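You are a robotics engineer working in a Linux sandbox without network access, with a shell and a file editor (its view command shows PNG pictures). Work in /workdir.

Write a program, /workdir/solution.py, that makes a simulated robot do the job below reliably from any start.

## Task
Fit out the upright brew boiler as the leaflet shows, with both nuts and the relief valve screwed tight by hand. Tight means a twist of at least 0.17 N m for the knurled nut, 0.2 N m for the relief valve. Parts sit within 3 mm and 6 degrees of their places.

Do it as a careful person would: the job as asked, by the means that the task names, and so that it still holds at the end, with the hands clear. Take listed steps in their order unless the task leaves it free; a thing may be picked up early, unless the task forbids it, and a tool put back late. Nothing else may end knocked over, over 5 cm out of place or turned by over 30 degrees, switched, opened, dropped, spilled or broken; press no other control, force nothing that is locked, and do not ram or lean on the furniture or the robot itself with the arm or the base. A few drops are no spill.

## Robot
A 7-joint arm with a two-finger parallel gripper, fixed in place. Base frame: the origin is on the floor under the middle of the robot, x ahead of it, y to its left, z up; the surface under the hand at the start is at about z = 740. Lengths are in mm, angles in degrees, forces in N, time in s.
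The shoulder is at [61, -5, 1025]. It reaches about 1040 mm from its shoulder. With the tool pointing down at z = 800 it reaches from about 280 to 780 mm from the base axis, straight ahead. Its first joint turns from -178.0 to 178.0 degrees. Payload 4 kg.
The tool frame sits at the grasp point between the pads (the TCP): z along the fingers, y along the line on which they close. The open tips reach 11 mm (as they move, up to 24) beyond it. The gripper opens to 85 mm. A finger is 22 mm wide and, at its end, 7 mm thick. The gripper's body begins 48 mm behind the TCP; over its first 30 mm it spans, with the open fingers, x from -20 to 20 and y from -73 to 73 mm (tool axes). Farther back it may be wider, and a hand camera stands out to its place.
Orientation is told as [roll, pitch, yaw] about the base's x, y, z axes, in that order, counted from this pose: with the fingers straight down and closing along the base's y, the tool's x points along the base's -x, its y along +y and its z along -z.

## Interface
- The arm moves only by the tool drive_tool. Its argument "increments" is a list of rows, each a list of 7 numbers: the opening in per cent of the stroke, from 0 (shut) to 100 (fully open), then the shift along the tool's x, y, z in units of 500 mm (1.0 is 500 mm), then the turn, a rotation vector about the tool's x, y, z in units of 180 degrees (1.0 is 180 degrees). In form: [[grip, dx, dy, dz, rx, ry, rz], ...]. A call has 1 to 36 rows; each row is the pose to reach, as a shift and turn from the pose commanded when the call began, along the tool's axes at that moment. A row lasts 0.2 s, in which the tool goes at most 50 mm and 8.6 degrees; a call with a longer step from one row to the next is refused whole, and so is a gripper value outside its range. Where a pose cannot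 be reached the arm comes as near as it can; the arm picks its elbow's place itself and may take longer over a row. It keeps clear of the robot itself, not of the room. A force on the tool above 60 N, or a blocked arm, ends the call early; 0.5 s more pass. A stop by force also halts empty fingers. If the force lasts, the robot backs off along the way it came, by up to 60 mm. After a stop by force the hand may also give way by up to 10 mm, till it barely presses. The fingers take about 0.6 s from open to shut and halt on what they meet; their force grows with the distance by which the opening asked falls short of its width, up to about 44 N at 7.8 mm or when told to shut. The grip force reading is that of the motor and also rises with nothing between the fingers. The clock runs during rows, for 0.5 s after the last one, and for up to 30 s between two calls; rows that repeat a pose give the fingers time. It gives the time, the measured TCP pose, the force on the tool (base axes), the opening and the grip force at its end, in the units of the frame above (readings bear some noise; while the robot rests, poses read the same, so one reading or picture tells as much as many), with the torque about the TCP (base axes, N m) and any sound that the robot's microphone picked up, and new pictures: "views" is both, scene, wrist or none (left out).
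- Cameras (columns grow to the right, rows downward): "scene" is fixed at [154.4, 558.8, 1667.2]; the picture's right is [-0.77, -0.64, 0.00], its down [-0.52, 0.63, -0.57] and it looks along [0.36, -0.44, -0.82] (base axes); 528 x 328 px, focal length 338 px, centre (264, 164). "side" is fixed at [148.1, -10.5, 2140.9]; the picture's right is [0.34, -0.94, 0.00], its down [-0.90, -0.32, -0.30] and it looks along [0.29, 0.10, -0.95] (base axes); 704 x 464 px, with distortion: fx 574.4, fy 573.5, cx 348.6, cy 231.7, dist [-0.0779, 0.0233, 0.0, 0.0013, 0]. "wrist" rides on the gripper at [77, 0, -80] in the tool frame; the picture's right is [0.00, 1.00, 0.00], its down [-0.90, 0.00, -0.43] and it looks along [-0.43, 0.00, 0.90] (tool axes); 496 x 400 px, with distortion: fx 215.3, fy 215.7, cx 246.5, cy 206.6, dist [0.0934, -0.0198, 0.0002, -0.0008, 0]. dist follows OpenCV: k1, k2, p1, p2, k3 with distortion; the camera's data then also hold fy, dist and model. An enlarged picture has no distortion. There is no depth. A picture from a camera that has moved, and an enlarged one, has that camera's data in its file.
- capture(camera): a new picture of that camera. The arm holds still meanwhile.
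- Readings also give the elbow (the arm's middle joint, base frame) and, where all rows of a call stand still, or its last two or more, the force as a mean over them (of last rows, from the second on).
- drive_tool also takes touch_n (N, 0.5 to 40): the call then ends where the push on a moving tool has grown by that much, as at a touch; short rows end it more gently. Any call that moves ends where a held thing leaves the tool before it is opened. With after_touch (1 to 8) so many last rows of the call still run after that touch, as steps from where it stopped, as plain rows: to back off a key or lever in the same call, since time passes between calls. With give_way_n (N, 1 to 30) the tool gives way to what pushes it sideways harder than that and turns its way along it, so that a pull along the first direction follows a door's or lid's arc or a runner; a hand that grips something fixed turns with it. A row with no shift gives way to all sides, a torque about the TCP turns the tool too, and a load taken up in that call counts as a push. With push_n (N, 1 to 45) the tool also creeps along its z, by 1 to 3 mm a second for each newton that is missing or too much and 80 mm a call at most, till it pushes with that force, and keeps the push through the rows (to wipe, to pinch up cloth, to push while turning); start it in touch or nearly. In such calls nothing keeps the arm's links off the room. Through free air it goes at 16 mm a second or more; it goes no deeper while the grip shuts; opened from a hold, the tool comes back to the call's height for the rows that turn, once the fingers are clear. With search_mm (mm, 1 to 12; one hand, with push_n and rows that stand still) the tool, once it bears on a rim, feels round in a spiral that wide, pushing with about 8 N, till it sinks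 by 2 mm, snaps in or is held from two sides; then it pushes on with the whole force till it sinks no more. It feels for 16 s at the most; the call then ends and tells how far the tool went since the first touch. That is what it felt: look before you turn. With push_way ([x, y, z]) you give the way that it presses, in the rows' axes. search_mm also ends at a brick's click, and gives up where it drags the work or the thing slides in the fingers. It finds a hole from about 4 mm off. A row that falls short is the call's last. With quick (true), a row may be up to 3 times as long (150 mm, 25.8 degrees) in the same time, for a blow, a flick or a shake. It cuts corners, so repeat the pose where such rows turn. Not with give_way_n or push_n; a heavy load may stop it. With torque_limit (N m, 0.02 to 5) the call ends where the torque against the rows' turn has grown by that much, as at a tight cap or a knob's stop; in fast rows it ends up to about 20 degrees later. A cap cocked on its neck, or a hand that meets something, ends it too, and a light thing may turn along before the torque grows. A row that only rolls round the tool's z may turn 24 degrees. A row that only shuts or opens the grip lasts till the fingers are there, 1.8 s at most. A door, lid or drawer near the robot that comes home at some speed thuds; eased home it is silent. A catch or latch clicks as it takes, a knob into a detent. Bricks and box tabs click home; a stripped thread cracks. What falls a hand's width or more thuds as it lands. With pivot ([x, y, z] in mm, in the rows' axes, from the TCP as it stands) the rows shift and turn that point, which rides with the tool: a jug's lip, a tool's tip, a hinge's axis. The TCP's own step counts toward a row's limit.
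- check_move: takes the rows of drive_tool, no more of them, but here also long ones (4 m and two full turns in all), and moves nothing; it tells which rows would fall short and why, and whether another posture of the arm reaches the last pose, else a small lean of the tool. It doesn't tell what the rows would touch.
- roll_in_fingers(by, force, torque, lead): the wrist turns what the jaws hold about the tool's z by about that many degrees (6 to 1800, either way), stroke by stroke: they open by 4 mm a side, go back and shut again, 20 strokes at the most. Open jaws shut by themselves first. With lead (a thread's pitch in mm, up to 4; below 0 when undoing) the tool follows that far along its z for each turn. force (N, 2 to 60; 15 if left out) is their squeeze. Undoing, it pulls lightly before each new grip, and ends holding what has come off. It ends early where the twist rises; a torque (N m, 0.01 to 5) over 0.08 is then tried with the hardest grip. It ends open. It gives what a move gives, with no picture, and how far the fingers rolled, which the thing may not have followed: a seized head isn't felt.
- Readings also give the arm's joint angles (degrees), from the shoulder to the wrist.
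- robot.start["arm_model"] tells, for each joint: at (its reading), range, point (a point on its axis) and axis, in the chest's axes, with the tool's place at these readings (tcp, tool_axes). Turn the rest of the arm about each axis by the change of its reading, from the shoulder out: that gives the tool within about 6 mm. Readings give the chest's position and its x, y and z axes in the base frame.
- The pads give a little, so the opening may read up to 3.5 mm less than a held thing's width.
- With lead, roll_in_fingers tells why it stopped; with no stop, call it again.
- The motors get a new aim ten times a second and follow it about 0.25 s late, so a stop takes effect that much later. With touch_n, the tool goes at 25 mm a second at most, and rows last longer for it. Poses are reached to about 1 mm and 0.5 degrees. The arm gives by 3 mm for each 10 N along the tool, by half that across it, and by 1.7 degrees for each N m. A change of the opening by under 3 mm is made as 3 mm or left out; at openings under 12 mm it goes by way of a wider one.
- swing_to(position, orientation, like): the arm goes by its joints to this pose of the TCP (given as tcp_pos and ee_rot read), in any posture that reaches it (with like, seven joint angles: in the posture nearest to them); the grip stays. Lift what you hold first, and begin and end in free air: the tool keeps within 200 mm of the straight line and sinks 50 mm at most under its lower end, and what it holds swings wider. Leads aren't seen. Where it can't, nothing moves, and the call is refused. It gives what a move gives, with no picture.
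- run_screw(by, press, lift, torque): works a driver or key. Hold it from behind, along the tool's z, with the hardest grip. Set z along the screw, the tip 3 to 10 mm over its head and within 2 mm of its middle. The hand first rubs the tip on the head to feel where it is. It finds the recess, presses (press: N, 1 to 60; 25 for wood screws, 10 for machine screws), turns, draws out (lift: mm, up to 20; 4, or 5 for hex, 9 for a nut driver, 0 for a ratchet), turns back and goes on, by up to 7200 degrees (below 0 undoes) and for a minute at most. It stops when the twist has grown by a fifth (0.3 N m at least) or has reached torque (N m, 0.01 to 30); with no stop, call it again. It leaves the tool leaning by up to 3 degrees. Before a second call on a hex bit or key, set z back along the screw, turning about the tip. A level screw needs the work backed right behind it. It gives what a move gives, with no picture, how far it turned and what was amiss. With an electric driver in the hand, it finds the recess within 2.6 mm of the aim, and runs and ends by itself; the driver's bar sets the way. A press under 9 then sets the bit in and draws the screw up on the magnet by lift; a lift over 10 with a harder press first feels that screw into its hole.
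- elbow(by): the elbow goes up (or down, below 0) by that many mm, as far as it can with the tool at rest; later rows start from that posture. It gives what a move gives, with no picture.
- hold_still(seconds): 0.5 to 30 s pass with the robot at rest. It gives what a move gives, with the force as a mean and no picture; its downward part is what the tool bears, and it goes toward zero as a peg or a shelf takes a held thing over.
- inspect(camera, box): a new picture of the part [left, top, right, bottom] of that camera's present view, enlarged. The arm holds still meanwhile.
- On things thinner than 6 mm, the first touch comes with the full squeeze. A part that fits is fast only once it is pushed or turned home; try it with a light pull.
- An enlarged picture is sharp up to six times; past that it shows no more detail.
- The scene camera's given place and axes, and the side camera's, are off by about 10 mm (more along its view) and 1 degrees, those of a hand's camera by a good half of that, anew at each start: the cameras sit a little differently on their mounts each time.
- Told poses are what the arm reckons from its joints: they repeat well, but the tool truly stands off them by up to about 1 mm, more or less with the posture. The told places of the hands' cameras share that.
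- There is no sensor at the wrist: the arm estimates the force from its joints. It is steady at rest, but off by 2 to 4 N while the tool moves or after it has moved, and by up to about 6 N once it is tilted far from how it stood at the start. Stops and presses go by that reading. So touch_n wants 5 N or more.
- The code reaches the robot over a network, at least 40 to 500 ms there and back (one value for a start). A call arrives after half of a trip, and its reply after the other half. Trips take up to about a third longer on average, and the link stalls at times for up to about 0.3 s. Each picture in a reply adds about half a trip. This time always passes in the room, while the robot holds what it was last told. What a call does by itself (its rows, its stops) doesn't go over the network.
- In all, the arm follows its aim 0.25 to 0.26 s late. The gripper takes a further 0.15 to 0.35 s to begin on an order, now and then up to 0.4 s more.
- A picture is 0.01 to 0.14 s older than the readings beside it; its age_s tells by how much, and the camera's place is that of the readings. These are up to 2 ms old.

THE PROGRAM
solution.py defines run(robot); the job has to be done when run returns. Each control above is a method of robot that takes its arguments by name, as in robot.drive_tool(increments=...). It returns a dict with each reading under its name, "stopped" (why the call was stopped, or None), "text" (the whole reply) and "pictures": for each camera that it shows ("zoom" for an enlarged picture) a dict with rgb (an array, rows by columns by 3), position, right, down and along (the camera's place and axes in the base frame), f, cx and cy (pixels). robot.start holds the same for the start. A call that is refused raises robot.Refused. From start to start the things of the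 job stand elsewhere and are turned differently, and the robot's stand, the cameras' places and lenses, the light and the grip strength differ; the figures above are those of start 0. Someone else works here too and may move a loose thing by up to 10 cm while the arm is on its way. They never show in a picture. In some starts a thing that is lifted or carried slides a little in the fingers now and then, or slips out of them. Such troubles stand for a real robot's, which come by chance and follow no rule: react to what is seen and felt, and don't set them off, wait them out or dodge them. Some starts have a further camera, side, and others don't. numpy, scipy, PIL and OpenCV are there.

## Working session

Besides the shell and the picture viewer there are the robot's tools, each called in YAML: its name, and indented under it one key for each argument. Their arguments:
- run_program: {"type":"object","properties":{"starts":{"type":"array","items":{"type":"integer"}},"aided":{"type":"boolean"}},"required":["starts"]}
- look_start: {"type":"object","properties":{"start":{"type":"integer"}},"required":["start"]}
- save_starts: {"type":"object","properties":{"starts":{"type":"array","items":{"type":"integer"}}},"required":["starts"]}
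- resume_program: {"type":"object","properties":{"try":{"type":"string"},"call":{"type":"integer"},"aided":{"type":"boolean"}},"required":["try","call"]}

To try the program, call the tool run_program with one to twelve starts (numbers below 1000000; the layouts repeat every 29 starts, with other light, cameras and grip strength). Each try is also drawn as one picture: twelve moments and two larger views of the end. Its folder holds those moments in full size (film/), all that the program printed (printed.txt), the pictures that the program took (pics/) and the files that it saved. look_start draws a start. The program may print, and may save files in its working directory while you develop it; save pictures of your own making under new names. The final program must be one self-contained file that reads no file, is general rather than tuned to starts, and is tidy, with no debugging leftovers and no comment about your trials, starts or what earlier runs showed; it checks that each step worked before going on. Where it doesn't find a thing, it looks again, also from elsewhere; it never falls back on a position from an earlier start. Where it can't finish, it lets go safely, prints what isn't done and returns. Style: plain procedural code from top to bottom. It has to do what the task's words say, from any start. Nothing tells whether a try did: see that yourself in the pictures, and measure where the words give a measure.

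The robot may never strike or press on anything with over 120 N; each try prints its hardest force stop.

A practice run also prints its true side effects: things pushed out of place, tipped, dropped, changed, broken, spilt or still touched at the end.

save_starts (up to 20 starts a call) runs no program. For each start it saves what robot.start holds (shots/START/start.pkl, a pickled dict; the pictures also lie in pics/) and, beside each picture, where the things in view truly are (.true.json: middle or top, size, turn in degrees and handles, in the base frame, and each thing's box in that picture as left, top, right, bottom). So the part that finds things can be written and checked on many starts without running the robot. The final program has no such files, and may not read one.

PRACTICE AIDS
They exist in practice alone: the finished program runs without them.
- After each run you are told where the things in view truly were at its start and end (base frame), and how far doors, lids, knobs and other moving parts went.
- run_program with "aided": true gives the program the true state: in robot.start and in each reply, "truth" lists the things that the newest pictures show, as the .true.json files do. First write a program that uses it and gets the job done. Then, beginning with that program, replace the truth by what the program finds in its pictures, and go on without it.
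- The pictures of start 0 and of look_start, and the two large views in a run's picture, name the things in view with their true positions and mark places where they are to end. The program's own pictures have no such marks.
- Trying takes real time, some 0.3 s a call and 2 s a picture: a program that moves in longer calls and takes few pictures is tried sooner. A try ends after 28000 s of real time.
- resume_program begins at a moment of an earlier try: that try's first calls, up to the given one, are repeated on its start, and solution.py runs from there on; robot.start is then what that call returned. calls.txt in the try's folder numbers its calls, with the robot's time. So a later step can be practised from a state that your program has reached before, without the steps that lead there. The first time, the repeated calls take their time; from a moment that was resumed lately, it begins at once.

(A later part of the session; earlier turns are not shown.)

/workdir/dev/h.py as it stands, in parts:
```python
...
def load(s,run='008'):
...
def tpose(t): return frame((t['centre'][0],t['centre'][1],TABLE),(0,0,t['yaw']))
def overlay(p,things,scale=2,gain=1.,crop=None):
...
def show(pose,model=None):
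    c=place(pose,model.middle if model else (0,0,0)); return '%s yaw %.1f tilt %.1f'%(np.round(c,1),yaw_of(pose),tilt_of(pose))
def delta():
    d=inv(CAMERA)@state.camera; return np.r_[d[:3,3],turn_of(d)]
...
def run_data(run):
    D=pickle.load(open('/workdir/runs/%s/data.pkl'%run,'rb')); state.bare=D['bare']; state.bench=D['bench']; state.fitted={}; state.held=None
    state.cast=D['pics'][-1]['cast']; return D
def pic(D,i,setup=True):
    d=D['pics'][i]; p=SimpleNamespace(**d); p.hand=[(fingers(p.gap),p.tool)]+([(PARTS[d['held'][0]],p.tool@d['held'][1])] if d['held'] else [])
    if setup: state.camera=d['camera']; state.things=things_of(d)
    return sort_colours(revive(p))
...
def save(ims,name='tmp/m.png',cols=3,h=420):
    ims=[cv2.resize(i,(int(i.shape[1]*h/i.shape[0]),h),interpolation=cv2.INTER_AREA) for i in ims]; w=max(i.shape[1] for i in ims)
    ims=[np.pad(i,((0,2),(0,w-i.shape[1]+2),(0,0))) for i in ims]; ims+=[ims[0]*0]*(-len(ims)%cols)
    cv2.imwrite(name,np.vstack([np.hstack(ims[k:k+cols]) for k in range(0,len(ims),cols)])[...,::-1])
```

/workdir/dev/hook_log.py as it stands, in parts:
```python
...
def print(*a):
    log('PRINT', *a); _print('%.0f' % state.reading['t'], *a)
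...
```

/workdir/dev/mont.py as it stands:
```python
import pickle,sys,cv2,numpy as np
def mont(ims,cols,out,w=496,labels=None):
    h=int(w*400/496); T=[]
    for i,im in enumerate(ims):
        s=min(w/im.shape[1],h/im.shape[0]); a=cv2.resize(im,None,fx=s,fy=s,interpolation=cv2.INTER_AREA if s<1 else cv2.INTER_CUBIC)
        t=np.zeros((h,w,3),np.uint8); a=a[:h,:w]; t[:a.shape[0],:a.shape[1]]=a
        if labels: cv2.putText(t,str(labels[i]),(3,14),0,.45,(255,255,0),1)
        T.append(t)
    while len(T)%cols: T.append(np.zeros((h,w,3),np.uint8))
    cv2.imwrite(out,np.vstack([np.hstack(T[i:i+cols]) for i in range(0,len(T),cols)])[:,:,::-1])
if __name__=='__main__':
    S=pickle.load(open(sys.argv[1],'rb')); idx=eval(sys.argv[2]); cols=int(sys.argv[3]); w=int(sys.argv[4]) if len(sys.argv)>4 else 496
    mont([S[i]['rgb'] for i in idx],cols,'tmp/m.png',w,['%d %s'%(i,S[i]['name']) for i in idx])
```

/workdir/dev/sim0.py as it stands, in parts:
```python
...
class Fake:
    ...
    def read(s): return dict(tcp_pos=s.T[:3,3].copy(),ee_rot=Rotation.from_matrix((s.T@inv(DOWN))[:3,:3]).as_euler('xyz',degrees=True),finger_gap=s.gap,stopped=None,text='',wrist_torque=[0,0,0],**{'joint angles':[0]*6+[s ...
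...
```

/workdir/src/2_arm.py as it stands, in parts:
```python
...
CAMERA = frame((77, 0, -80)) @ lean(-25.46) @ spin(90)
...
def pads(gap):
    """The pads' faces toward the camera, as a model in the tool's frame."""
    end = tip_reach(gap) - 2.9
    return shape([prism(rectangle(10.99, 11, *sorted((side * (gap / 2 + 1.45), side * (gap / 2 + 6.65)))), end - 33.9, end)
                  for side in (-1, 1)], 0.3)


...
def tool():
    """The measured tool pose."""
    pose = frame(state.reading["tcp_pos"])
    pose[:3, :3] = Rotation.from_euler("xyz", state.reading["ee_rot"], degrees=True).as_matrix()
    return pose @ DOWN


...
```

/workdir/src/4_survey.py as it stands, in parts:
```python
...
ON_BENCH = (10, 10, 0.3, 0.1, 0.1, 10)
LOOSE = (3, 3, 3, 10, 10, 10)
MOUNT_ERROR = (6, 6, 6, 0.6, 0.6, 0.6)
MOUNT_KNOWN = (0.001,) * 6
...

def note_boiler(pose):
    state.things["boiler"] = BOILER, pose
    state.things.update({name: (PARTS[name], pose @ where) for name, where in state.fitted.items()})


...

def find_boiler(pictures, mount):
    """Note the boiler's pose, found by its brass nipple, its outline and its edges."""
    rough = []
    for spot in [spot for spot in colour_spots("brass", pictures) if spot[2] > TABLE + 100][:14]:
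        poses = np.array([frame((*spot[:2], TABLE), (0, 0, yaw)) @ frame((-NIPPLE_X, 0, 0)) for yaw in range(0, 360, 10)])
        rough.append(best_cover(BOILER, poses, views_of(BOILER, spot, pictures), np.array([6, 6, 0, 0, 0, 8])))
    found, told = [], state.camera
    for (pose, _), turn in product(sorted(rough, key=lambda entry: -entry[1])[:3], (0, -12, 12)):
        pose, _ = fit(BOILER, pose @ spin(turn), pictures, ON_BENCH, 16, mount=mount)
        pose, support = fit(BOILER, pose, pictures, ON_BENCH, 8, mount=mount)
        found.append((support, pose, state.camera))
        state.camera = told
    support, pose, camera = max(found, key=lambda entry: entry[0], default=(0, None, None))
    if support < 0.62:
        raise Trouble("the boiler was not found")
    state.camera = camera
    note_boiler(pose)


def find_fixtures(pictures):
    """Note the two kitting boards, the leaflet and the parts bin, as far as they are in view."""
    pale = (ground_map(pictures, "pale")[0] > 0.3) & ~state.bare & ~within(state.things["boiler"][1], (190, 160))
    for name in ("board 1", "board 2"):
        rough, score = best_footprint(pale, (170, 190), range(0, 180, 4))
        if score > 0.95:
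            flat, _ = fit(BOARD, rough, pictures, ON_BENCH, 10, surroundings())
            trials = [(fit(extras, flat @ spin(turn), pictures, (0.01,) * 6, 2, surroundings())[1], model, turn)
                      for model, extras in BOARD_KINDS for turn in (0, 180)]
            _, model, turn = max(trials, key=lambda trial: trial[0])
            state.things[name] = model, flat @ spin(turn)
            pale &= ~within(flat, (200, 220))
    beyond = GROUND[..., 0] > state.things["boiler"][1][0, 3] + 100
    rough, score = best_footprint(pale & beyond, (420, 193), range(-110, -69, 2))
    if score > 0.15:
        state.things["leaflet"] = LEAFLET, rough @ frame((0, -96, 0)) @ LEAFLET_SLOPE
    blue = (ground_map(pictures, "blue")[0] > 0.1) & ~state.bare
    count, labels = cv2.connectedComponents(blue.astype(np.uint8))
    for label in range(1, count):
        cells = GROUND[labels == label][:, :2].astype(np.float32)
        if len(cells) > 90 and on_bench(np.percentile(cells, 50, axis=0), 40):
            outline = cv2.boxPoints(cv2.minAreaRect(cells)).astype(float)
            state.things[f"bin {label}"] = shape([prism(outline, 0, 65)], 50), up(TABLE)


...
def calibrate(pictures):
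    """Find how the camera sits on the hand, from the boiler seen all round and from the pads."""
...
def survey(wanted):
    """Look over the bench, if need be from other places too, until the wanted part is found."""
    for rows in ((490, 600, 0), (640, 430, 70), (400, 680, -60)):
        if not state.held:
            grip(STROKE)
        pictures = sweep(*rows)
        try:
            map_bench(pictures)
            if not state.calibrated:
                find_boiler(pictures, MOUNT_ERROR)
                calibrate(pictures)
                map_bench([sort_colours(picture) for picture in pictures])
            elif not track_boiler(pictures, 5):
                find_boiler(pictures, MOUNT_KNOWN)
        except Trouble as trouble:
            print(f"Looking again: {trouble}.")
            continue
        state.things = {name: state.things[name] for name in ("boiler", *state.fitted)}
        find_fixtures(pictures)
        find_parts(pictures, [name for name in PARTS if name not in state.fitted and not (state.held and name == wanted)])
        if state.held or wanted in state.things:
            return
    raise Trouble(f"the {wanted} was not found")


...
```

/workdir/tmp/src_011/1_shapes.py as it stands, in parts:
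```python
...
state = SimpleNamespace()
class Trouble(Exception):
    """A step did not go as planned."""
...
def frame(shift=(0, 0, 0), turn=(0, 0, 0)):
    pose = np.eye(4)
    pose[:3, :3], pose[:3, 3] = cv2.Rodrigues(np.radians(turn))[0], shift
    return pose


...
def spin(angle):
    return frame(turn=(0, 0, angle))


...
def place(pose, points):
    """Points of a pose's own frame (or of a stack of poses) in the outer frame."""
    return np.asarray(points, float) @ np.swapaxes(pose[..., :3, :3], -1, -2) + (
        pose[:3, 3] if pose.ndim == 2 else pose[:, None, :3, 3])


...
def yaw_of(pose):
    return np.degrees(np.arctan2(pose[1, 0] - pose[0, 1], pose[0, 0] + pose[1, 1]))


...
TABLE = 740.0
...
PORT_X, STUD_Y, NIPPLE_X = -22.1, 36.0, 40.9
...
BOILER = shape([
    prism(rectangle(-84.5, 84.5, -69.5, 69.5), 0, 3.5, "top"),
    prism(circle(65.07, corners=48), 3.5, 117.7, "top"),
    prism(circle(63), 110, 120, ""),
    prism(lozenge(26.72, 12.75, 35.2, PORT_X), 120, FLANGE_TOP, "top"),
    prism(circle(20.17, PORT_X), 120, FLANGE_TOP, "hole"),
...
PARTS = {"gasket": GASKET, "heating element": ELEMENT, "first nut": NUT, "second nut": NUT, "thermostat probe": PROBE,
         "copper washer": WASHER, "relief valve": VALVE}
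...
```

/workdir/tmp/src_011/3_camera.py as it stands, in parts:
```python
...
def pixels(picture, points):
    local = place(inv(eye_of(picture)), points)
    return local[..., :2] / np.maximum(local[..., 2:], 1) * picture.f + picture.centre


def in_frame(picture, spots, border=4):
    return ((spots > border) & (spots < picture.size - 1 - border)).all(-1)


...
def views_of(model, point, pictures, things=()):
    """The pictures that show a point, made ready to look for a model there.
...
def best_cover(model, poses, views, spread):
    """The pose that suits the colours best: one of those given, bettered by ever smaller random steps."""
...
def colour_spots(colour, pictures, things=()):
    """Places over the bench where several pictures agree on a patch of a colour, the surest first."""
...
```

View /workdir/tmp/m.png

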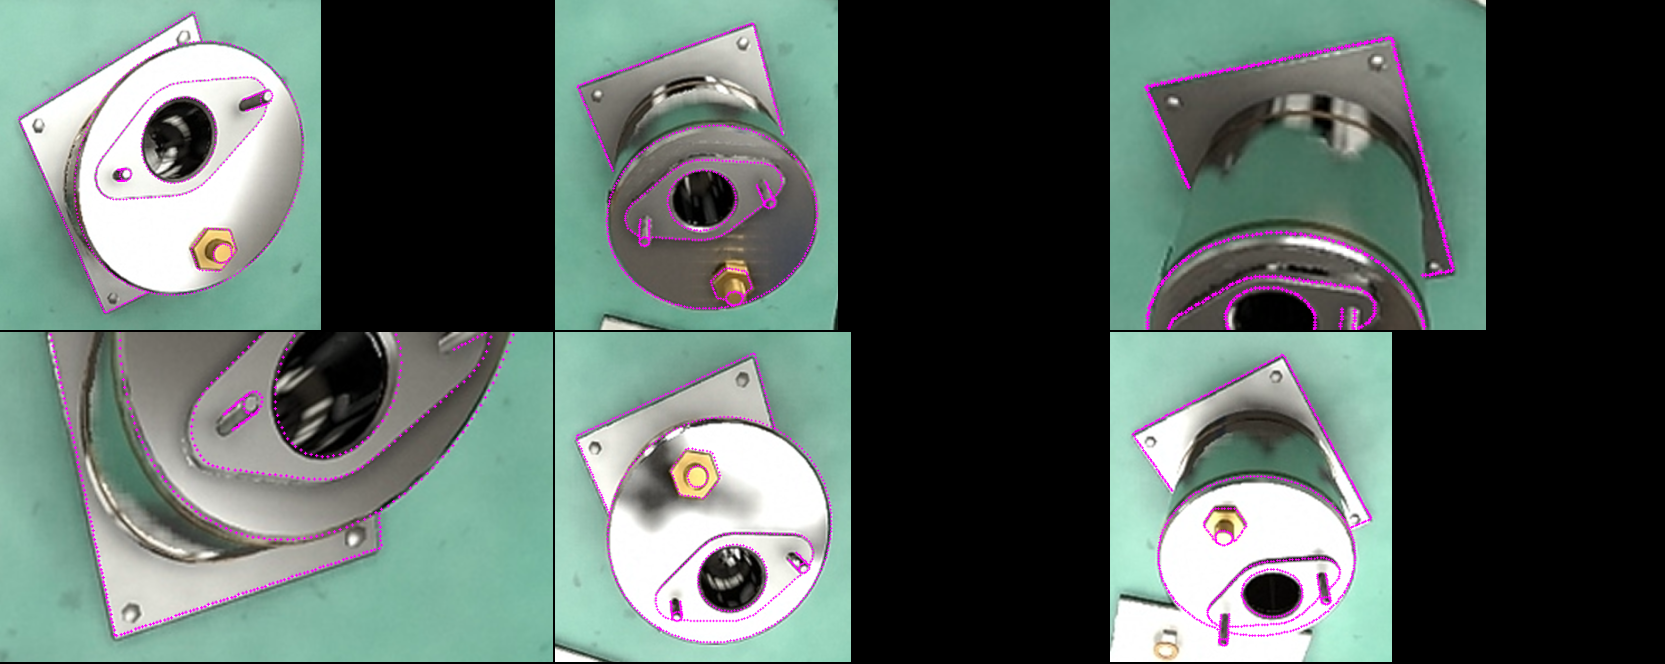

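```bash
cd /workdir && cat > dev/b2.py <<'EOF'
exec(open('/workdir/dev/h.py').read())
run=sys.argv[1]; first=int(sys.argv[2]); D=run_data(run)
P=[pic(D,i) for i in range(first,first+10)]; state.things={}
t=[t for p in P for t in p.truth or [] if 'boiler' in t['name']][0]; print(t['centre'],t['yaw'],'nipple',place(tpose(t),(NIPPLE_X,0,130)),'cam',delta())
pictures=P; mount=MOUNT_ERROR if abs(delta()).max()<.01 else MOUNT_KNOWN
rough=[]
for spot in [spot for spot in colour_spots("brass", pictures) if spot[2] > TABLE + 100][:14]:
    poses = np.array([frame((*spot[:2], TABLE), (0, 0, yaw)) @ frame((-NIPPLE_X, 0, 0)) for yaw in range(0, 360, 10)])
    rough.append(best_cover(BOILER, poses, views_of(BOILER, spot, pictures), np.array([6, 6, 0, 0, 0, 8]))); print(spot,show(rough[-1][0]),rough[-1][1])
told=state.camera
for (pose, _), turn in product(sorted(rough, key=lambda entry: -entry[1])[:3], (0, -12, 12)):
    pose, s0 = fit(BOILER, pose @ spin(turn), pictures, ON_BENCH, 16, mount=mount)
    pose, support = fit(BOILER, pose, pictures, ON_BENCH, 8, mount=mount)
    print(show(pose),'%.2f %.2f'%(s0,support),delta()); state.camera=told
EOF
python3 dev/b2.py 012_start15 0; python3 dev/b2.py 012_start15 10 | tail -9;  python3 dev/b2.py 012_start19 0 | tail -9
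```

```text
[563.0, 42.0, 816.0] -50.0 nipple [589.29  10.67 870.  ] cam [ 0.  0.  0.  0.  0. -0.]
[594.66  12.91 848.  ] [560.   52.6 740. ] yaw -48.7 tilt 0.0 0.587398434016604
[ 711.39 -311.38  916.  ] [ 740.5 -258.8  740. ] yaw -110.0 tilt 0.0 0.4703779119997303
[538.53 607.29 868.  ] [512.8 564.  740. ] yaw 92.2 tilt 0.0 0.5566593229467759
[ 735.53 -315.23  916.  ] [ 735.3 -250.   740. ] yaw -90.6 tilt 0.0 0.47291144704354554
[558.8  48.1 740. ] yaw -49.5 tilt 0.0 0.54 0.56 [ 0.99  4.94 -0.46  0.04 -0.74 -0.68]
[558.5  47.5 740. ] yaw -50.2 tilt 0.2 0.53 0.59 [-0.55  1.68 -1.1  -0.42 -0.48 -0.19]
[558.9  48.  740. ] yaw -49.5 tilt 0.0 0.55 0.56 [ 0.63  5.07 -0.38  0.04 -0.7  -0.66]
[515.7 566.5 740. ] yaw 90.1 tilt 0.0 0.07 0.08 [ 1.66  0.3  -1.73  0.17  0.11 -0.03]
[516.1 566.8 740. ] yaw 87.3 tilt 0.0 0.08 0.08 [-0.4  -2.07 -3.52 -0.06 -0.09 -0.05]
[514.9 563.  740. ] yaw 108.9 tilt 0.0 0.06 0.07 [-3.48  0.61  0.42 -0.05 -0.17 -0.01]
[ 727.2 -251.5  740. ] yaw -91.5 tilt 0.0 0.18 0.19 [ 3.62 -6.84 12.13 -0.28  0.1   0.38]
[ 731.5 -251.4  740. ] yaw -100.7 tilt 0.0 0.15 0.16 [-0.53 -2.7  10.65  0.09  0.6  -0.23]
[ 732.9 -246.4  740. ] yaw -81.3 tilt 0.0 0.16 0.16 [-2.43 -2.32  2.94 -0.06 -0.02 -0.15]
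[563.0, 42.0, 816.0] -50.0 nipple [589.29  10.67 870.  ] cam [ 0.  0.  0.  0.  0. -0.]
[587.67  11.59 848.  ] [561.8  54.3 740. ] yaw -49.8 tilt 0.0 0.6537611252561698
[780.47 187.57 844.  ] [785.1 137.8 740. ] yaw 57.3 tilt 0.0 0.3842474699299339
[561.1  52.9 740. ] yaw -49.8 tilt 0.1 0.59 0.59 [ 0.75 -1.51 -3.63 -0.38 -0.07 -0.24]
[561.   52.6 740. ] yaw -49.9 tilt 0.1 0.59 0.59 [ 0.84 -1.58 -3.57 -0.41 -0.11 -0.21]
[559.8  49.9 740. ] yaw -50.0 tilt 0.1 0.56 0.60 [ 0.08  1.43 -2.22 -0.29 -0.31 -0.13]
[788.1 136.1 740. ] yaw 53.9 tilt 0.0 0.19 0.19 [ 0.15  0.38 -2.1  -0.22  0.2  -0.49]
[788.2 139.9 740. ] yaw 51.0 tilt 0.0 0.19 0.19 [-0.47  0.97  0.01  0.48  0.69 -0.62]
[791.3 135.6 740. ] yaw 55.8 tilt 0.0 0.17 0.21 [-0.42  0.83 -1.12  0.14  0.45 -0.  ]
[734.0, 108.0, 816.0] -23.0 nipple [771.65  92.02 870.  ] cam [ 0.  0.  0.  0.  0. -0.]
[774.44  87.91 876.  ] [734.8 110.4 740. ] yaw -31.1 tilt 0.0 0.6512340112634607
[764.34  85.89 864.  ] [739.6 109.9 740. ] yaw -34.7 tilt 0.0 0.6547669711989202
[737.1 113.2 740. ] yaw -22.7 tilt 0.0 0.66 0.65 [-0.69  0.81  4.35  0.13  0.87 -0.07]
[737.8 109.8 740. ] yaw -39.7 tilt 0.0 0.37 0.37 [ 3.86 -2.64  3.88 -0.37 -0.12  0.  ]
[737.1 113.2 740. ] yaw -22.7 tilt 0.0 0.66 0.65 [-0.63  0.79  4.37  0.13  0.86 -0.08]
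[734.4 106.8 740. ] yaw -22.7 tilt 0.0 0.67 0.81 [ 3.22 -4.94  2.79 -0.03  0.93 -0.02]
[734.8 113.7 740. ] yaw -22.6 tilt 0.0 0.40 0.66 [ 2.46 -0.44  5.    0.06  0.7  -0.66]
[733.7 108.2 740. ] yaw -22.5 tilt 0.1 0.83 0.82 [ 3.89 -3.54  2.38  0.16  0.86 -0.38]
```

```bash
cd /workdir && python3 - <<'EOF'
s=open('src/4_survey.py').read()
a=s.index('def find_boiler('); b=s.index('def find_fixtures(')
s=s[:a]+'''def find_boiler(pictures):
    """Note the boiler's pose, found by its brass nipple, its outline and its edges.

    As long as the camera's place on the hand is uncertain, several places are tried.
    """
    rough, trials, found, told = [], [], [], state.camera
    for spot in [spot for spot in colour_spots("brass", pictures) if spot[2] > TABLE + 100][:14]:
        under = frame((*spot[:2], TABLE))
        poses = np.array([under @ spin(yaw) @ frame((-NIPPLE_X, 0, 0)) for yaw in range(0, 360, 10)])
        views = views_of(BOILER, spot, pictures)
        rough.append((*best_cover(BOILER, poses, views, SLIDING), views))
    shifts, mount = ((0,), MOUNT_KNOWN) if state.calibrated else ((-12, -6, 0, 6, 12), MOUNT_ERROR)
    for (pose, _, views), x, y in product(sorted(rough, key=lambda entry: -entry[1])[:3], shifts, shifts):
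        state.camera = told @ frame((x, y, 0))
        trials.append((*best_cover(BOILER, pose[None], views, SLIDING), state.camera))
    for (pose, _, camera), turn in product(sorted(trials, key=lambda entry: -entry[1])[:4], (0, -12, 12)):
        state.camera, pose = camera, pose @ spin(turn)
        for reach in (16, 8):
            pose, support = fit(BOILER, pose, pictures, ON_BENCH, reach, fitted_on(pose).values(), mount)
        found.append((support, pose, state.camera))
    support, pose, camera = max(found, key=lambda entry: entry[0], default=(0, None, None))
    state.camera = camera if support > 0.55 else told
    if support <= 0.55:
        raise Trouble("the boiler was not found")
    note_boiler(pose)


'''+s[b:]
s=s.replace('''def note_boiler(pose):
    state.things["boiler"] = BOILER, pose
    state.things.update({name: (PARTS[name], pose @ where) for name, where in state.fitted.items()})
''','''def fitted_on(pose):
    """The fitted parts, with the boiler at a pose."""
    return {name: (PARTS[name], pose @ where) for name, where in state.fitted.items()}


def note_boiler(pose):
    state.things.update(fitted_on(pose), boiler=(BOILER, pose))
''')
s=s.replace('find_boiler(pictures, MOUNT_ERROR)','find_boiler(pictures)').replace('find_boiler(pictures, MOUNT_KNOWN)','find_boiler(pictures)')
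s=s.replace('LOOSE = (3,','SLIDING = np.array([6, 6, 0, 0, 0, 8])\nLOOSE = (3,')
open('src/4_survey.py','w').write(s)
EOF
cat > dev/b3.py <<'EOF'
exec(open('/workdir/dev/h.py').read())
import re
rng=np.random.default_rng(int(sys.argv[1])); big=int(sys.argv[1])>0
for run in sys.argv[2:]:
    D=run_data(run); n=next(i for i,p in enumerate(D['pics']) if abs(p['gap']-55)<1.5)
    if run.endswith('15'): n=104
    P=[pic(D,i) for i in range(n-14,n-4)]; C=[pic(D,i) for i in range(n-4,n+1)]
    state.things={}; state.calibrated=False; state.camera=D['pics'][-1]['camera']; was=delta()
    state.camera=state.camera@frame(rng.normal(size=3)*(5,5,7),rng.normal(size=3)*.55) if big else CAMERA.copy()
    t=[t for p in P for t in p.truth or [] if 'boiler' in t['name']][0]; T=tpose(t); t0=time.time()
    _fit=fit; S=[]
    def fit(*a,**k): r=_fit(*a,**k); S.append(r[1]); return r
    try:
        find_boiler(P); p=state.things['boiler'][1]; print(run,'found',(p-T)[:3,3],'%.1f'%yaw_of(inv(T)@p),'sup',np.array(S[1::2]).max().round(2),delta(),'cpu %.0f'%(time.time()-t0))
        it=iter(C); snap_at=lambda *a:next(it); travel=grip=lambda *a:None; tool=lambda:np.eye(4)
        calibrate(P); p=state.things['boiler'][1]; print('      calibrated',(p-T)[:3,3],'%.1f'%yaw_of(inv(T)@p),'sup %.2f'%S[-1],delta(),'was',was)
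    except Trouble as e: print(run,e,np.round(S,2))
    fit=_fit
EOF
(python3 dev/b3.py 0 012_start15 012_start19 012_start0 012_start8 012_start9 012_start10 012_start11 > tmp/a.txt &  python3 dev/b3.py 0 012_start14 011_start1 011_start17 011_start2 011_start3 011_start5 > tmp/b.txt; wait); cat tmp/a.txt tmp/b.txt
```

```text
012_start15 found [-0.11  1.02  0.  ] 0.1 sup 0.84 [ 3.58 11.39  1.45  0.11 -0.82 -0.45] cpu 9
      calibrated [-0.34  0.79  0.58] 0.3 sup 0.80 [ 2.64  6.9   0.96 -0.72 -0.57 -0.27] was [ 2.64  6.84  1.07 -0.72 -0.57 -0.27]
012_start19 found [ 0.38 -1.2   0.01] 0.3 sup 0.82 [ 3.29 -4.89  2.8  -0.02  0.92 -0.02] cpu 7
      calibrated [-0.43 -1.27 -0.34] 0.3 sup 0.83 [ 6.01 -4.45  3.86  0.06  0.57 -0.08] was [ 5.9  -4.6   3.87 -0.03  0.6  -0.17]
012_start0 found [-0.18 -0.14  0.02] 0.1 sup 0.73 [-2.16 -1.94  8.63  0.5  -0.47 -0.02] cpu 10
      calibrated [-0.42 -0.78 -0.68] -0.1 sup 0.77 [-3.67 -4.98 11.23  0.21 -0.22  0.2 ] was [-3.69 -5.06 11.24  0.15 -0.2   0.21]
012_start8 found [0.77 0.24 0.  ] 0.2 sup 0.85 [ 5.77  1.7   1.85 -0.01 -0.92 -0.35] cpu 10
      calibrated [ 0.75  0.64 -0.31] 0.4 sup 0.83 [ 5.18  1.17  3.44 -0.02 -0.73 -0.35] was [ 5.18  1.17  3.44 -0.02 -0.73 -0.35]
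012_start9 found [-0.09 -0.31 -0.02] 0.2 sup 0.81 [  1.78   3.83 -10.82   0.09  -0.42   0.29] cpu 10
      calibrated [ 0.91  0.17 -0.66] 0.1 sup 0.85 [ 1.98  3.05 -9.59  0.14 -0.54  0.11] was [ 1.98  3.06 -9.59  0.14 -0.54  0.11]
012_start10 found [ 0.87 -0.24 -0.01] 0.3 sup 0.84 [ 2.19  1.48 -0.85  0.77 -0.15 -0.31] cpu 11
      calibrated [ 1.34 -0.09 -0.14] 0.3 sup 0.82 [ 1.61  0.79  0.69  0.74  0.02 -0.24] was [ 1.61  0.8   0.68  0.74  0.02 -0.25]
012_start11 found [ 0.94 -0.51 -0.03] 0.6 sup 0.82 [  3.24   6.05 -11.09   0.15  -0.45  -0.28] cpu 8
      calibrated [ 0.22 -0.3   0.05] 0.4 sup 0.84 [ 3.23  5.29 -9.05  0.07 -0.41 -0.23] was [ 3.23  5.28 -9.05  0.07 -0.41 -0.23]
012_start14 found [ 1.76  0.78 -0.  ] 0.5 sup 0.83 [-0.68 -1.81 -2.79  0.29 -0.54 -0.25] cpu 11
      calibrated [1.63 0.27 0.75] 0.3 sup 0.82 [-0.56 -1.39 -2.12  0.39 -0.56 -0.15] was [-0.56 -1.4  -2.11  0.39 -0.56 -0.15]
011_start1 found [-0.12  0.8  -0.04] 0.7 sup 0.88 [ -1.93   0.24 -10.21   1.12  -0.52   0.15] cpu 11
      calibrated [ 0.45  0.92 -0.73] 0.5 sup 0.88 [-1.94 -0.38 -9.25  1.1  -0.52  0.27] was [-1.93 -0.38 -9.25  1.1  -0.53  0.28]
011_start17 found [0.3  0.34 0.  ] -0.4 sup 0.8 [ 2.62  4.59  6.15  0.32  0.12 -0.32] cpu 8
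      calibrated [ 0.09  0.48 -0.55] -0.4 sup 0.81 [ 1.6   3.81  7.39  0.27  0.31 -0.17] was [ 1.6   3.81  7.39  0.27  0.31 -0.16]
011_start2 found [-0.32 -0.17  0.  ] -0.0 sup 0.81 [-1.59 -2.53 -0.67 -0.4  -0.03  0.19] cpu 10
      calibrated [-0.34 -0.06 -0.47] -0.0 sup 0.83 [-1.76 -3.01  0.71 -0.39  0.03  0.26] was [-1.76 -2.99  0.7  -0.38  0.02  0.26]
011_start3 found [-1.06 -1.22 -0.01] 0.5 sup 0.87 [-4.9  -0.48 -3.23  0.08  0.16 -0.66] cpu 8
      calibrated [-1.24 -1.45 -0.86] 0.5 sup 0.89 [-5.41 -2.09 -2.06 -0.1   0.25 -0.56] was [-5.4  -2.09 -2.06 -0.1   0.25 -0.56]
011_start5 found [ 1.35 -0.04 -0.01] -0.3 sup 0.79 [ 5.    3.97 -5.   -0.11  0.11  0.3 ] cpu 9
      calibrated [ 0.71  0.83 -0.8 ] -0.3 sup 0.83 [ 7.29  4.39 -2.52 -0.03 -0.13  0.05] was [ 7.29  4.39 -2.53 -0.03 -0.13  0.05]
```

```bash
cd /workdir && cat > dev/b4.py <<'EOF'
exec(open('/workdir/dev/h.py').read())
run=sys.argv[1]; D=run_data(run)
for i in eval(sys.argv[2]):
    p=pic(D,i); state.camera=D['pics'][-1]['camera']
    ts=[t for t in p.truth or [] if 'boiler' in t['name']]
    if not ts or not in_frame(p,pixels(p,np.array(ts[0]['centre']))): continue
    T=tpose(ts[0]); q,s=fit(BOILER,T,[p],(5,5,5,.01,.01,2),12)
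    print(i,p.tool[:3,3],'px',pixels(p,np.array(ts[0]['centre'])),p.size,'d',(q-T)[:3,3],'%.1f sup %.2f'%(yaw_of(inv(T)@q),s))
EOF
python3 dev/b4.py 012_start15 "list(range(0,20))+list(range(90,104))"; sed -n 5,26p runs/012_start15/log.txt | grep drive | sed -E 's/ F .* q / q /' | cut -c1-170
```

```text
1 [ 488.94  -46.98 1069.4 ] px [339.11 122.45] [496 394] d [ 2.57  0.5  -5.64] 0.8 sup 0.86
2 [ 488.83  121.46 1069.49] px [280.8  279.11] [496 394] d [-0.08  1.35  2.72] 0.7 sup 0.81
3 [ 488.33  291.95 1068.37] px [214.87 374.16] [496 394] d [-0.02 -0.32  1.75] -0.7 sup 0.86
6 [ 600.81  227.93 1068.12] px [370.68   7.81] [496 394] d [0.68 1.16 0.14] 0.7 sup 0.90
7 [ 600.58   58.49 1069.09] px [283.84 190.61] [496 394] d [-1.25  2.55 -5.78] 0.3 sup 0.87
8 [ 599.41 -111.66 1068.38] px [251.87 317.66] [496 394] d [-0.67  4.28 -1.85] 0.1 sup 0.76
11 [ 638.97   22.17 1068.5 ] px [180.64 156.63] [496 394] d [ 0.15 -0.17 -0.31] -0.1 sup 0.89
12 [ 640.04  191.58 1068.52] px [146.28 287.12] [496 394] d [0.91 0.16 1.34] 0.5 sup 0.82
13 [ 595.56  334.73 1068.55] px [136.93 368.17] [496 394] d [ 0.32 -0.69  2.05] -1.0 sup 0.83
16 [ 430.97  157.56 1069.2 ] px [157.77  11.38] [496 394] d [-0.65  1.43  1.34] 0.4 sup 0.89
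17 [ 430.59  -11.77 1068.56] px [116.51 211.45] [496 394] d [ 1.12  2.72 -1.87] -0.0 sup 0.81
18 [ 430.67 -181.66 1069.06] px [132.2  346.79] [496 394] d [0.18 4.29 0.05] -0.1 sup 0.84
91 [ 399.16 -107.93 1068.75] px [453.58  55.93] [496 394] d [-0.03  0.7  -0.04] 0.3 sup 0.90
92 [ 399.07   61.57 1069.  ] px [372.93 256.48] [496 394] d [-1.    1.45  3.01] 0.1 sup 0.82
93 [ 398.83  231.63 1068.49] px [290.41 368.32] [496 394] d [-0.45  0.33  2.63] -1.1 sup 0.85
97 [ 681.06  118.57 1069.24] px [379.22 161.74] [496 394] d [-3.25  0.99 -3.56] 0.3 sup 0.77
98 [ 680.44  -52.24 1069.39] px [319.5  292.61] [496 394] d [-1.88  3.47 -2.14] 0.2 sup 0.83
99 [ 655.74 -213.38 1067.97] px [282.69 379.78] [496 394] d [0.77 1.55 0.05] 0.0 sup 0.80
100 [564.58  18.53 992.44] px [247.18 160.49] [496 394] d [0.05 0.31 0.81] 0.2 sup 0.91
101 [536.6   30.27 992.06] px [265.69 195.89] [496 394] d [0.24 0.25 1.13] 0.1 sup 0.91
102 [580.32  59.6  992.62] px [250.36 161.89] [496 394] d [0.41 1.04 1.24] 0.1 sup 0.85
103 [505.84  60.79 979.96] px [209.58 152.86] [496 394] d [-0.09  1.3   0.72] -0.4 sup 0.76
   4.1 #2       . drive n=1 g=85.0  -> [450.2, 100.3, 1080.0] [0.1, -0.1, -90.0] gap 85.3 q [14 13 -1 86  0 82 76]  
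   5.1 #3       . drive n=11 g=85.0  -> [490.0, -221.2, 1069.5] [-0.2, 0.0, -84.2] gap 85.3 q [-22  24   9  72  -4  85 126]  
   8.1 #5       . drive n=6 g=85.0  -> [489.5, -48.6, 1070.5] [0.3, -0.1, -77.1] gap 85.3 q [ -6  16   2  82   0  81 110]  
  10.6 #7       . drive n=6 g=85.0  -> [489.5, 119.8, 1070.5] [0.0, 0.3, -69.9] gap 85.3 q [11 19 -6 79  2 82 93]  
  13.1 #9       . drive n=6 g=85.0  -> [489.3, 289.9, 1069.3] [-0.1, -0.1, -63.4] gap 85.3 q [29 30 -9 63  4 88 80]  
  15.8 #11       . drive n=9 g=85.0  -> [490.3, 459.9, 1069.8] [-0.4, 0.2, -59.3] gap 85.3 q [ 45  52  -9  20   7 108  72]  
  18.9 #13       . drive n=26 g=85.0  -> [568.4, 375.8, 1071.0] [-0.4, 0.3, 117.0] gap 85.3 q [ 39  52  12  20 -10 108 -97]  
  25.4 #15       . drive n=6 g=85.0  -> [600.3, 229.8, 1069.3] [0.2, -0.2, 112.6] gap 85.3 q [ 28  41  13  43  -9  97 -86]  
  28.0 #17       . drive n=6 g=85.0  -> [600.2, 59.9, 1070.3] [0.0, -0.1, 107.4] gap 85.3 q [ 15  33  18  57 -10  91 -72]  
  30.5 #19       . drive n=6 g=85.0  -> [599.0, -109.8, 1069.5] [-0.4, 0.0, 100.9] gap 85.3 q [ -2  34  20  56 -11  91 -60]  
  33.1 #21       . drive n=7 g=85.0  -> [600.1, -279.7, 1071.1] [0.4, 0.3, 95.7] gap 85.3 q [-21  46  21  34 -15 102 -51]  
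```

```bash
cd /workdir && python3 dev/b4.py 012_start8 "range(0,14)"; python3 dev/b4.py 012_start19 "range(10,24)"; cat > dev/b5.py <<'EOF'
exec(open('/workdir/dev/h.py').read())
D=run_data('012_start15'); ims=[]
p=pic(D,104); state.camera=D['pics'][-1]['camera']; ims.append(overlay(p,[(pads(p.gap),p.tool)],2,1.5))
for i,j in ((118,119),(120,121)):
    p=pic(D,i); h=D['pics'][j]['held']; ims.append(overlay(p,[(PARTS[h[0]],p.tool@h[1]),(pads(p.gap),p.tool)],2))
p=pic(D,122); h=D['pics'][123]['held']; ims.append(overlay(p,[(PARTS[h[0]],p.tool@h[1]),(pads(p.gap),p.tool)],2))
save(ims,cols=2,h=640)
EOF
python3 dev/b5.py
```

```text
1 [ 489.96  -49.47 1069.91] px [307.07 129.8 ] [496 394] d [ 1.13  0.3  -2.52] -0.1 sup 0.90
2 [ 489.58  119.58 1069.18] px [255.53 283.23] [496 394] d [ 2.   -0.97 -2.6 ] 0.7 sup 0.76
3 [ 489.64  288.84 1069.8 ] px [193.23 377.6 ] [496 394] d [-0.03  0.12 -2.44] -0.9 sup 0.78
6 [ 599.85  229.67 1068.92] px [404.91  22.43] [496 394] d [ 0.37 -0.13 -1.75] 0.3 sup 0.87
7 [ 599.18   61.03 1070.29] px [310.02 197.17] [496 394] d [-0.04  0.52 -3.88] 0.3 sup 0.86
8 [ 600.41 -109.79 1068.88] px [272.53 323.4 ] [496 394] d [-0.2   0.98 -2.78] 0.3 sup 0.86
10 [537.09  12.94 994.52] px [249.73 153.19] [496 394] d [ 0.86  0.14 -1.02] 0.4 sup 0.88
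11 [505.52  22.8  991.87] px [265.65 189.32] [496 394] d [ 0.66  0.31 -0.13] 0.5 sup 0.92
12 [550.56  48.76 993.48] px [249.22 154.03] [496 394] d [ 0.51 -0.11 -0.73] 0.6 sup 0.84
13 [478.33  49.8  981.81] px [210.35 143.02] [496 394] d [ 1.27  0.07 -0.23] 0.4 sup 0.75
10 [725.27  92.94 991.9 ] px [247.63 152.13] [496 394] d [-0.84 -0.58 -0.12] 0.1 sup 0.90
11 [710.71 103.16 991.93] px [267.33 206.97] [496 394] d [-0.41 -1.45 -0.54] -0.0 sup 0.93
12 [717.   127.08 993.01] px [230.32 196.18] [496 394] d [-1.19 -1.57 -1.49] 0.2 sup 0.82
13 [680.33 127.97 980.41] px [177.1  172.83] [496 394] d [ 0.06 -1.74 -0.62] 0.2 sup 0.79
14 [680.38 127.94 980.28] px [188.51  77.58] [496 394] d [ 0.12 -1.76 -0.61] 0.2 sup 0.80
16 [ 639.91   20.55 1070.34] px [352.48 151.72] [496 394] d [ 0.37 -0.69 -1.78] 0.5 sup 0.83
17 [ 640.18  189.1  1069.27] px [283.41 296.43] [496 394] d [ 0.54 -2.44 -2.62] 0.2 sup 0.80
23 [ 429.88 -179.86 1069.94] px [  4.96 383.11] [496 394] d [ 1.7  -2.93 -0.13] -1.7 sup 0.92
```

View /workdir/tmp/m.png

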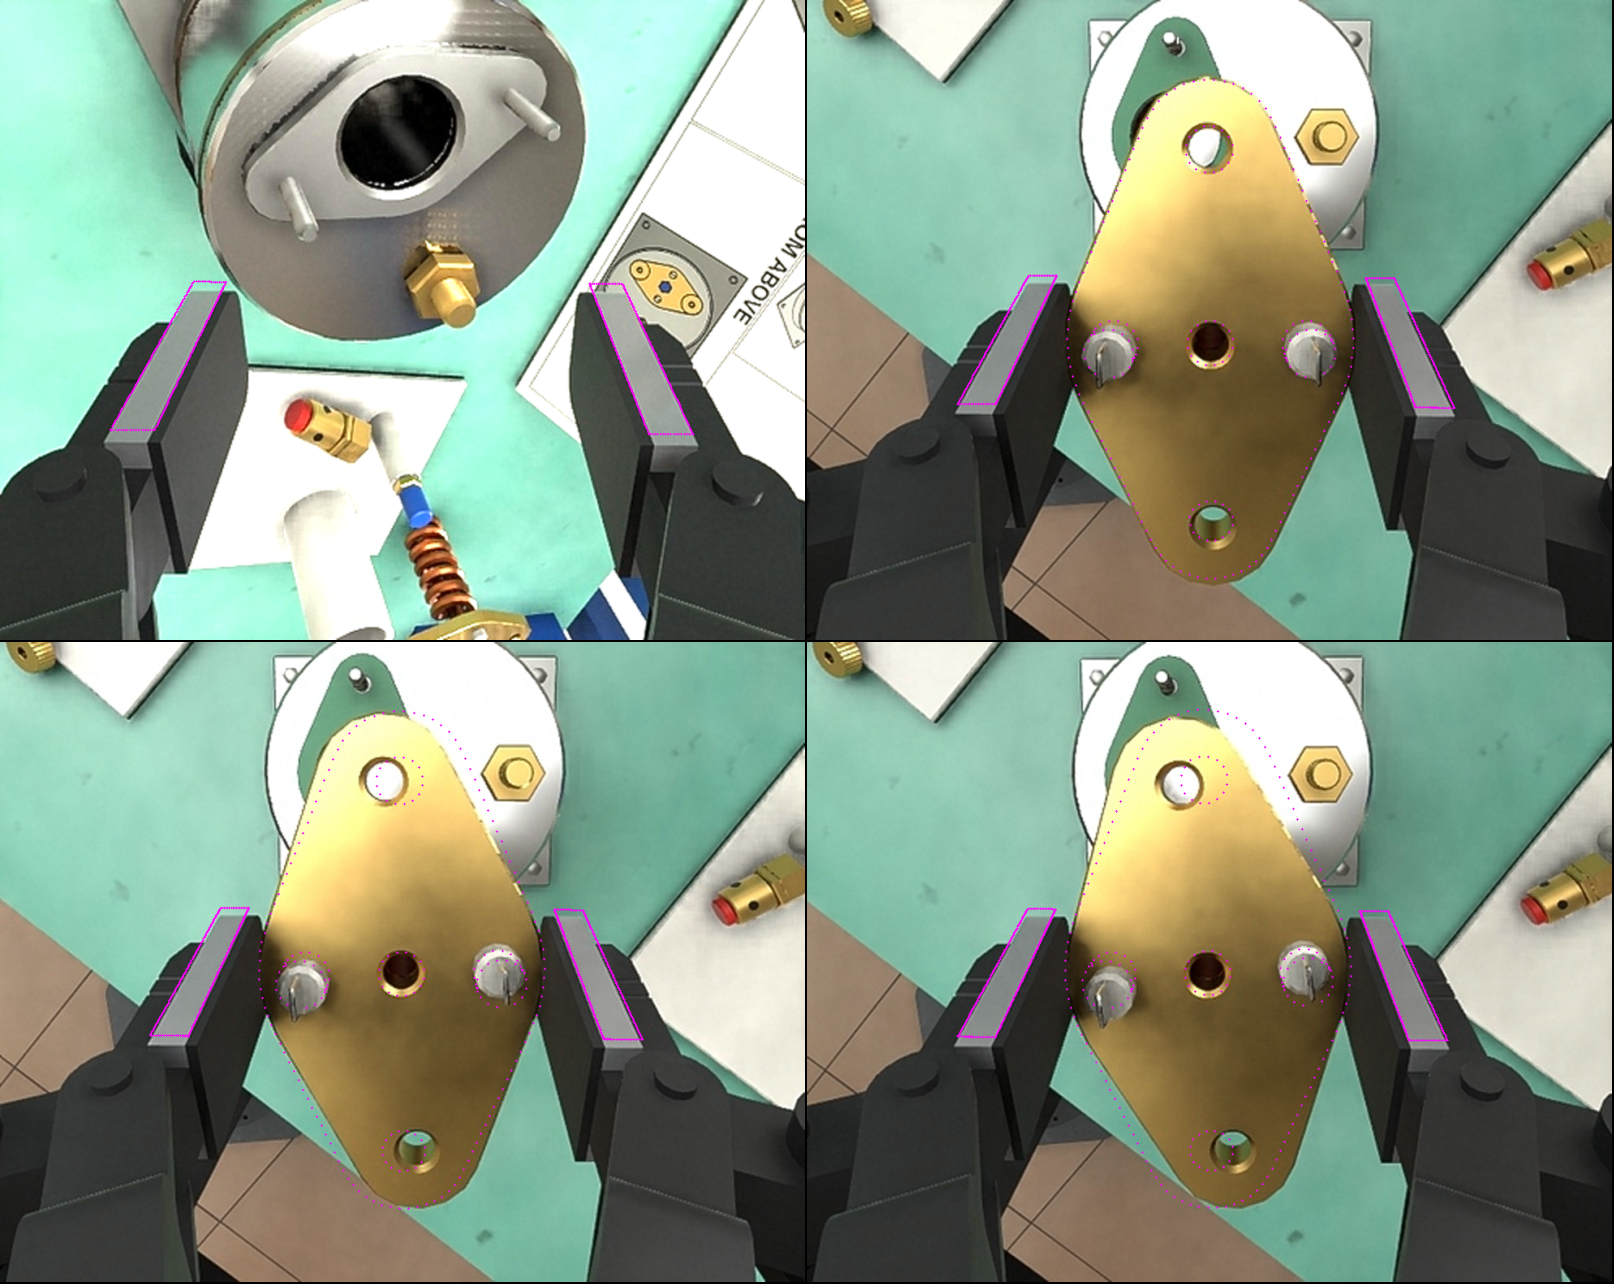

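```bash
cd /workdir && cat > dev/b6.py <<'EOF'
exec(open('/workdir/dev/h.py').read())
import os
ims=[]
for run in sys.argv[1:]:
    D=run_data(run); n=next(i for i,p in enumerate(D['pics']) if abs(p['gap']-55)<1.5)
    if run.endswith('15'): n=104
    P=[pic(D,i) for i in range(n-14,n-4)]; C=[pic(D,i) for i in range(n-4,n)]; pad=pic(D,n)
    state.things={}; state.calibrated=False; state.camera=D['pics'][-1]['camera']; was=delta(); state.camera=CAMERA.copy()
    f='tmp/fb_%s.pkl'%run
    if not os.path.exists(f): find_boiler(P); pickle.dump((state.things['boiler'][1],state.camera),open(f,'wb'))
    pose,state.camera=pickle.load(open(f,'rb'))
    def padoff():
        best=max((fit(pads(pad.gap),pad.tool@frame((0,0,dz)),[SimpleNamespace(**{**vars(pad),'hand':[]})],(3,3,3,.01,.01,.01),10) for dz in (-4,-2,0,2,4)),key=lambda e:e[1])
        return (inv(pad.tool)@best[0])[:3,3],round(best[1],2)
    print(run,'sweep',delta(),*padoff())
    pose,s=fit(BOILER,pose,P+C,ON_BENCH,12,mount=MOUNT_ERROR); print('   +close',delta(),*padoff(),'%.2f'%s)
    pose,s=fit(BOILER,pose,P+C,ON_BENCH,8,mount=MOUNT_ERROR,pad_pictures=[pad]); print('   +pads ',delta(),*padoff(),'%.2f'%s)
EOF
(python3 dev/b6.py 012_start15 012_start19 012_start0 012_start8 012_start9 012_start10 012_start11 > tmp/a.txt &  python3 dev/b6.py 012_start14 011_start1 011_start17 011_start2 011_start3 011_start5 > tmp/b.txt; wait); cat tmp/a.txt tmp/b.txt
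```

```text
012_start15 sweep [ 3.58 11.39  1.45  0.11 -0.82 -0.45] [ 0.26 -0.9  -4.93] 0.38
   +close [ 2.82  9.79  1.74 -0.09 -0.65 -0.24] [-2.05 -0.   -2.22] 0.97 0.86
   +pads  [ 2.64  6.9   0.96 -0.72 -0.57 -0.27] [-0.03 -0.   -2.06] 0.93 0.80
012_start19 sweep [ 3.29 -4.89  2.8  -0.02  0.92 -0.02] [-1.05 -1.51  0.83] 0.73
   +close [ 5.8  -3.61  2.96  0.17  0.63  0.07] [-0.2  -0.23 -0.98] 0.97 0.82
   +pads  [ 6.01 -4.45  3.86  0.06  0.57 -0.08] [ 0.01 -0.   -0.03] 0.98 0.83
012_start0 sweep [-2.16 -1.94  8.63  0.5  -0.47 -0.02] [-1.27  1.27 -3.15] 0.92
   +close [-3.52 -4.64  9.8   0.22 -0.27  0.11] [ 0.33  0.14 -1.38] 0.96 0.75
   +pads  [-3.67 -4.98 11.23  0.21 -0.22  0.2 ] [ 0.01  0.   -0.02] 0.96 0.77
012_start8 sweep [ 5.77  1.7   1.85 -0.01 -0.92 -0.35] [ 0.23  0.26 -1.69] 0.97
   +close [ 6.16  1.42  1.92 -0.04 -0.97 -0.34] [ 0.42  0.54 -1.54] 0.97 0.82
   +pads  [ 5.18  1.17  3.44 -0.02 -0.73 -0.35] [ 0.01  0.   -0.03] 0.98 0.83
012_start9 sweep [  1.78   3.83 -10.82   0.09  -0.42   0.29] [-0.23 -0.08 -1.59] 0.98
   +close [  1.92   2.84 -10.37   0.05  -0.52   0.08] [ 0.4  -0.01 -0.72] 0.98 0.84
   +pads  [ 1.98  3.05 -9.59  0.14 -0.54  0.11] [ 0.02 -0.   -0.03] 0.98 0.85
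012_start10 sweep [ 2.19  1.48 -0.85  0.77 -0.15 -0.31] [ 0.11  0.3  -1.79] 0.97
   +close [ 2.01  0.59 -0.37  0.65 -0.07 -0.25] [ 0.54  0.23 -0.99] 0.97 0.82
   +pads  [ 1.61  0.79  0.69  0.74  0.02 -0.24] [ 0.02 -0.   -0.04] 0.97 0.82
012_start11 sweep [  3.24   6.05 -11.09   0.15  -0.45  -0.28] [ 0.34 -0.04 -2.18] 0.98
   +close [  3.37   5.22 -10.03   0.01  -0.44  -0.25] [ 0.42  0.1  -0.96] 0.98 0.84
   +pads  [ 3.23  5.29 -9.05  0.07 -0.41 -0.23] [ 0.03  0.   -0.05] 0.98 0.84
012_start14 sweep [-0.68 -1.81 -2.79  0.29 -0.54 -0.25] [ 0.54 -0.03 -0.53] 0.97
   +close [-0.59 -2.36 -2.27  0.23 -0.57 -0.11] [ 0.73 -0.08  0.12] 0.97 0.79
   +pads  [-0.56 -1.39 -2.12  0.39 -0.56 -0.15] [ 0.01 -0.   -0.01] 0.97 0.82
011_start1 sweep [ -1.93   0.24 -10.21   1.12  -0.52   0.15] [-0.09  0.1  -1.12] 0.98
   +close [-2.24 -0.46 -9.59  1.06 -0.46  0.29] [ 0.17 -0.19 -0.34] 0.98 0.87
   +pads  [-1.94 -0.38 -9.25  1.1  -0.52  0.27] [ 0.01 -0.   -0.02] 0.98 0.88
011_start17 sweep [ 2.62  4.59  6.15  0.32  0.12 -0.32] [-0.09  0.79 -1.63] 0.92
   +close [ 1.61  3.91  6.8   0.24  0.31 -0.18] [ 0.14  0.01 -0.63] 0.96 0.80
   +pads  [ 1.6   3.81  7.39  0.27  0.31 -0.17] [ 0.   -0.   -0.03] 0.96 0.81
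011_start2 sweep [-1.59 -2.53 -0.67 -0.4  -0.03  0.19] [ 0.17  0.12 -1.46] 0.98
   +close [-1.51 -3.03 -0.3  -0.44 -0.02  0.22] [ 0.4   0.18 -1.  ] 0.97 0.82
   +pads  [-1.76 -3.01  0.71 -0.39  0.03  0.26] [ 0.02 -0.   -0.06] 0.97 0.83
011_start3 sweep [-4.9  -0.48 -3.23  0.08  0.16 -0.66] [-0.68  0.41 -1.56] 0.97
   +close [-5.17 -2.06 -2.92 -0.14  0.2  -0.55] [ 0.29  0.13 -0.86] 0.98 0.87
   +pads  [-5.41 -2.09 -2.06 -0.1   0.25 -0.56] [ 0.02 -0.   -0.04] 0.98 0.89
011_start5 sweep [ 5.    3.97 -5.   -0.11  0.11  0.3 ] [-0.24 -1.39 -0.06] 0.75
   +close [ 7.29  4.23 -2.99 -0.1  -0.13  0.09] [ 0.26 -0.02 -0.44] 0.97 0.81
   +pads  [ 7.29  4.39 -2.52 -0.03 -0.13  0.05] [ 0.01  0.   -0.01] 0.97 0.83
```

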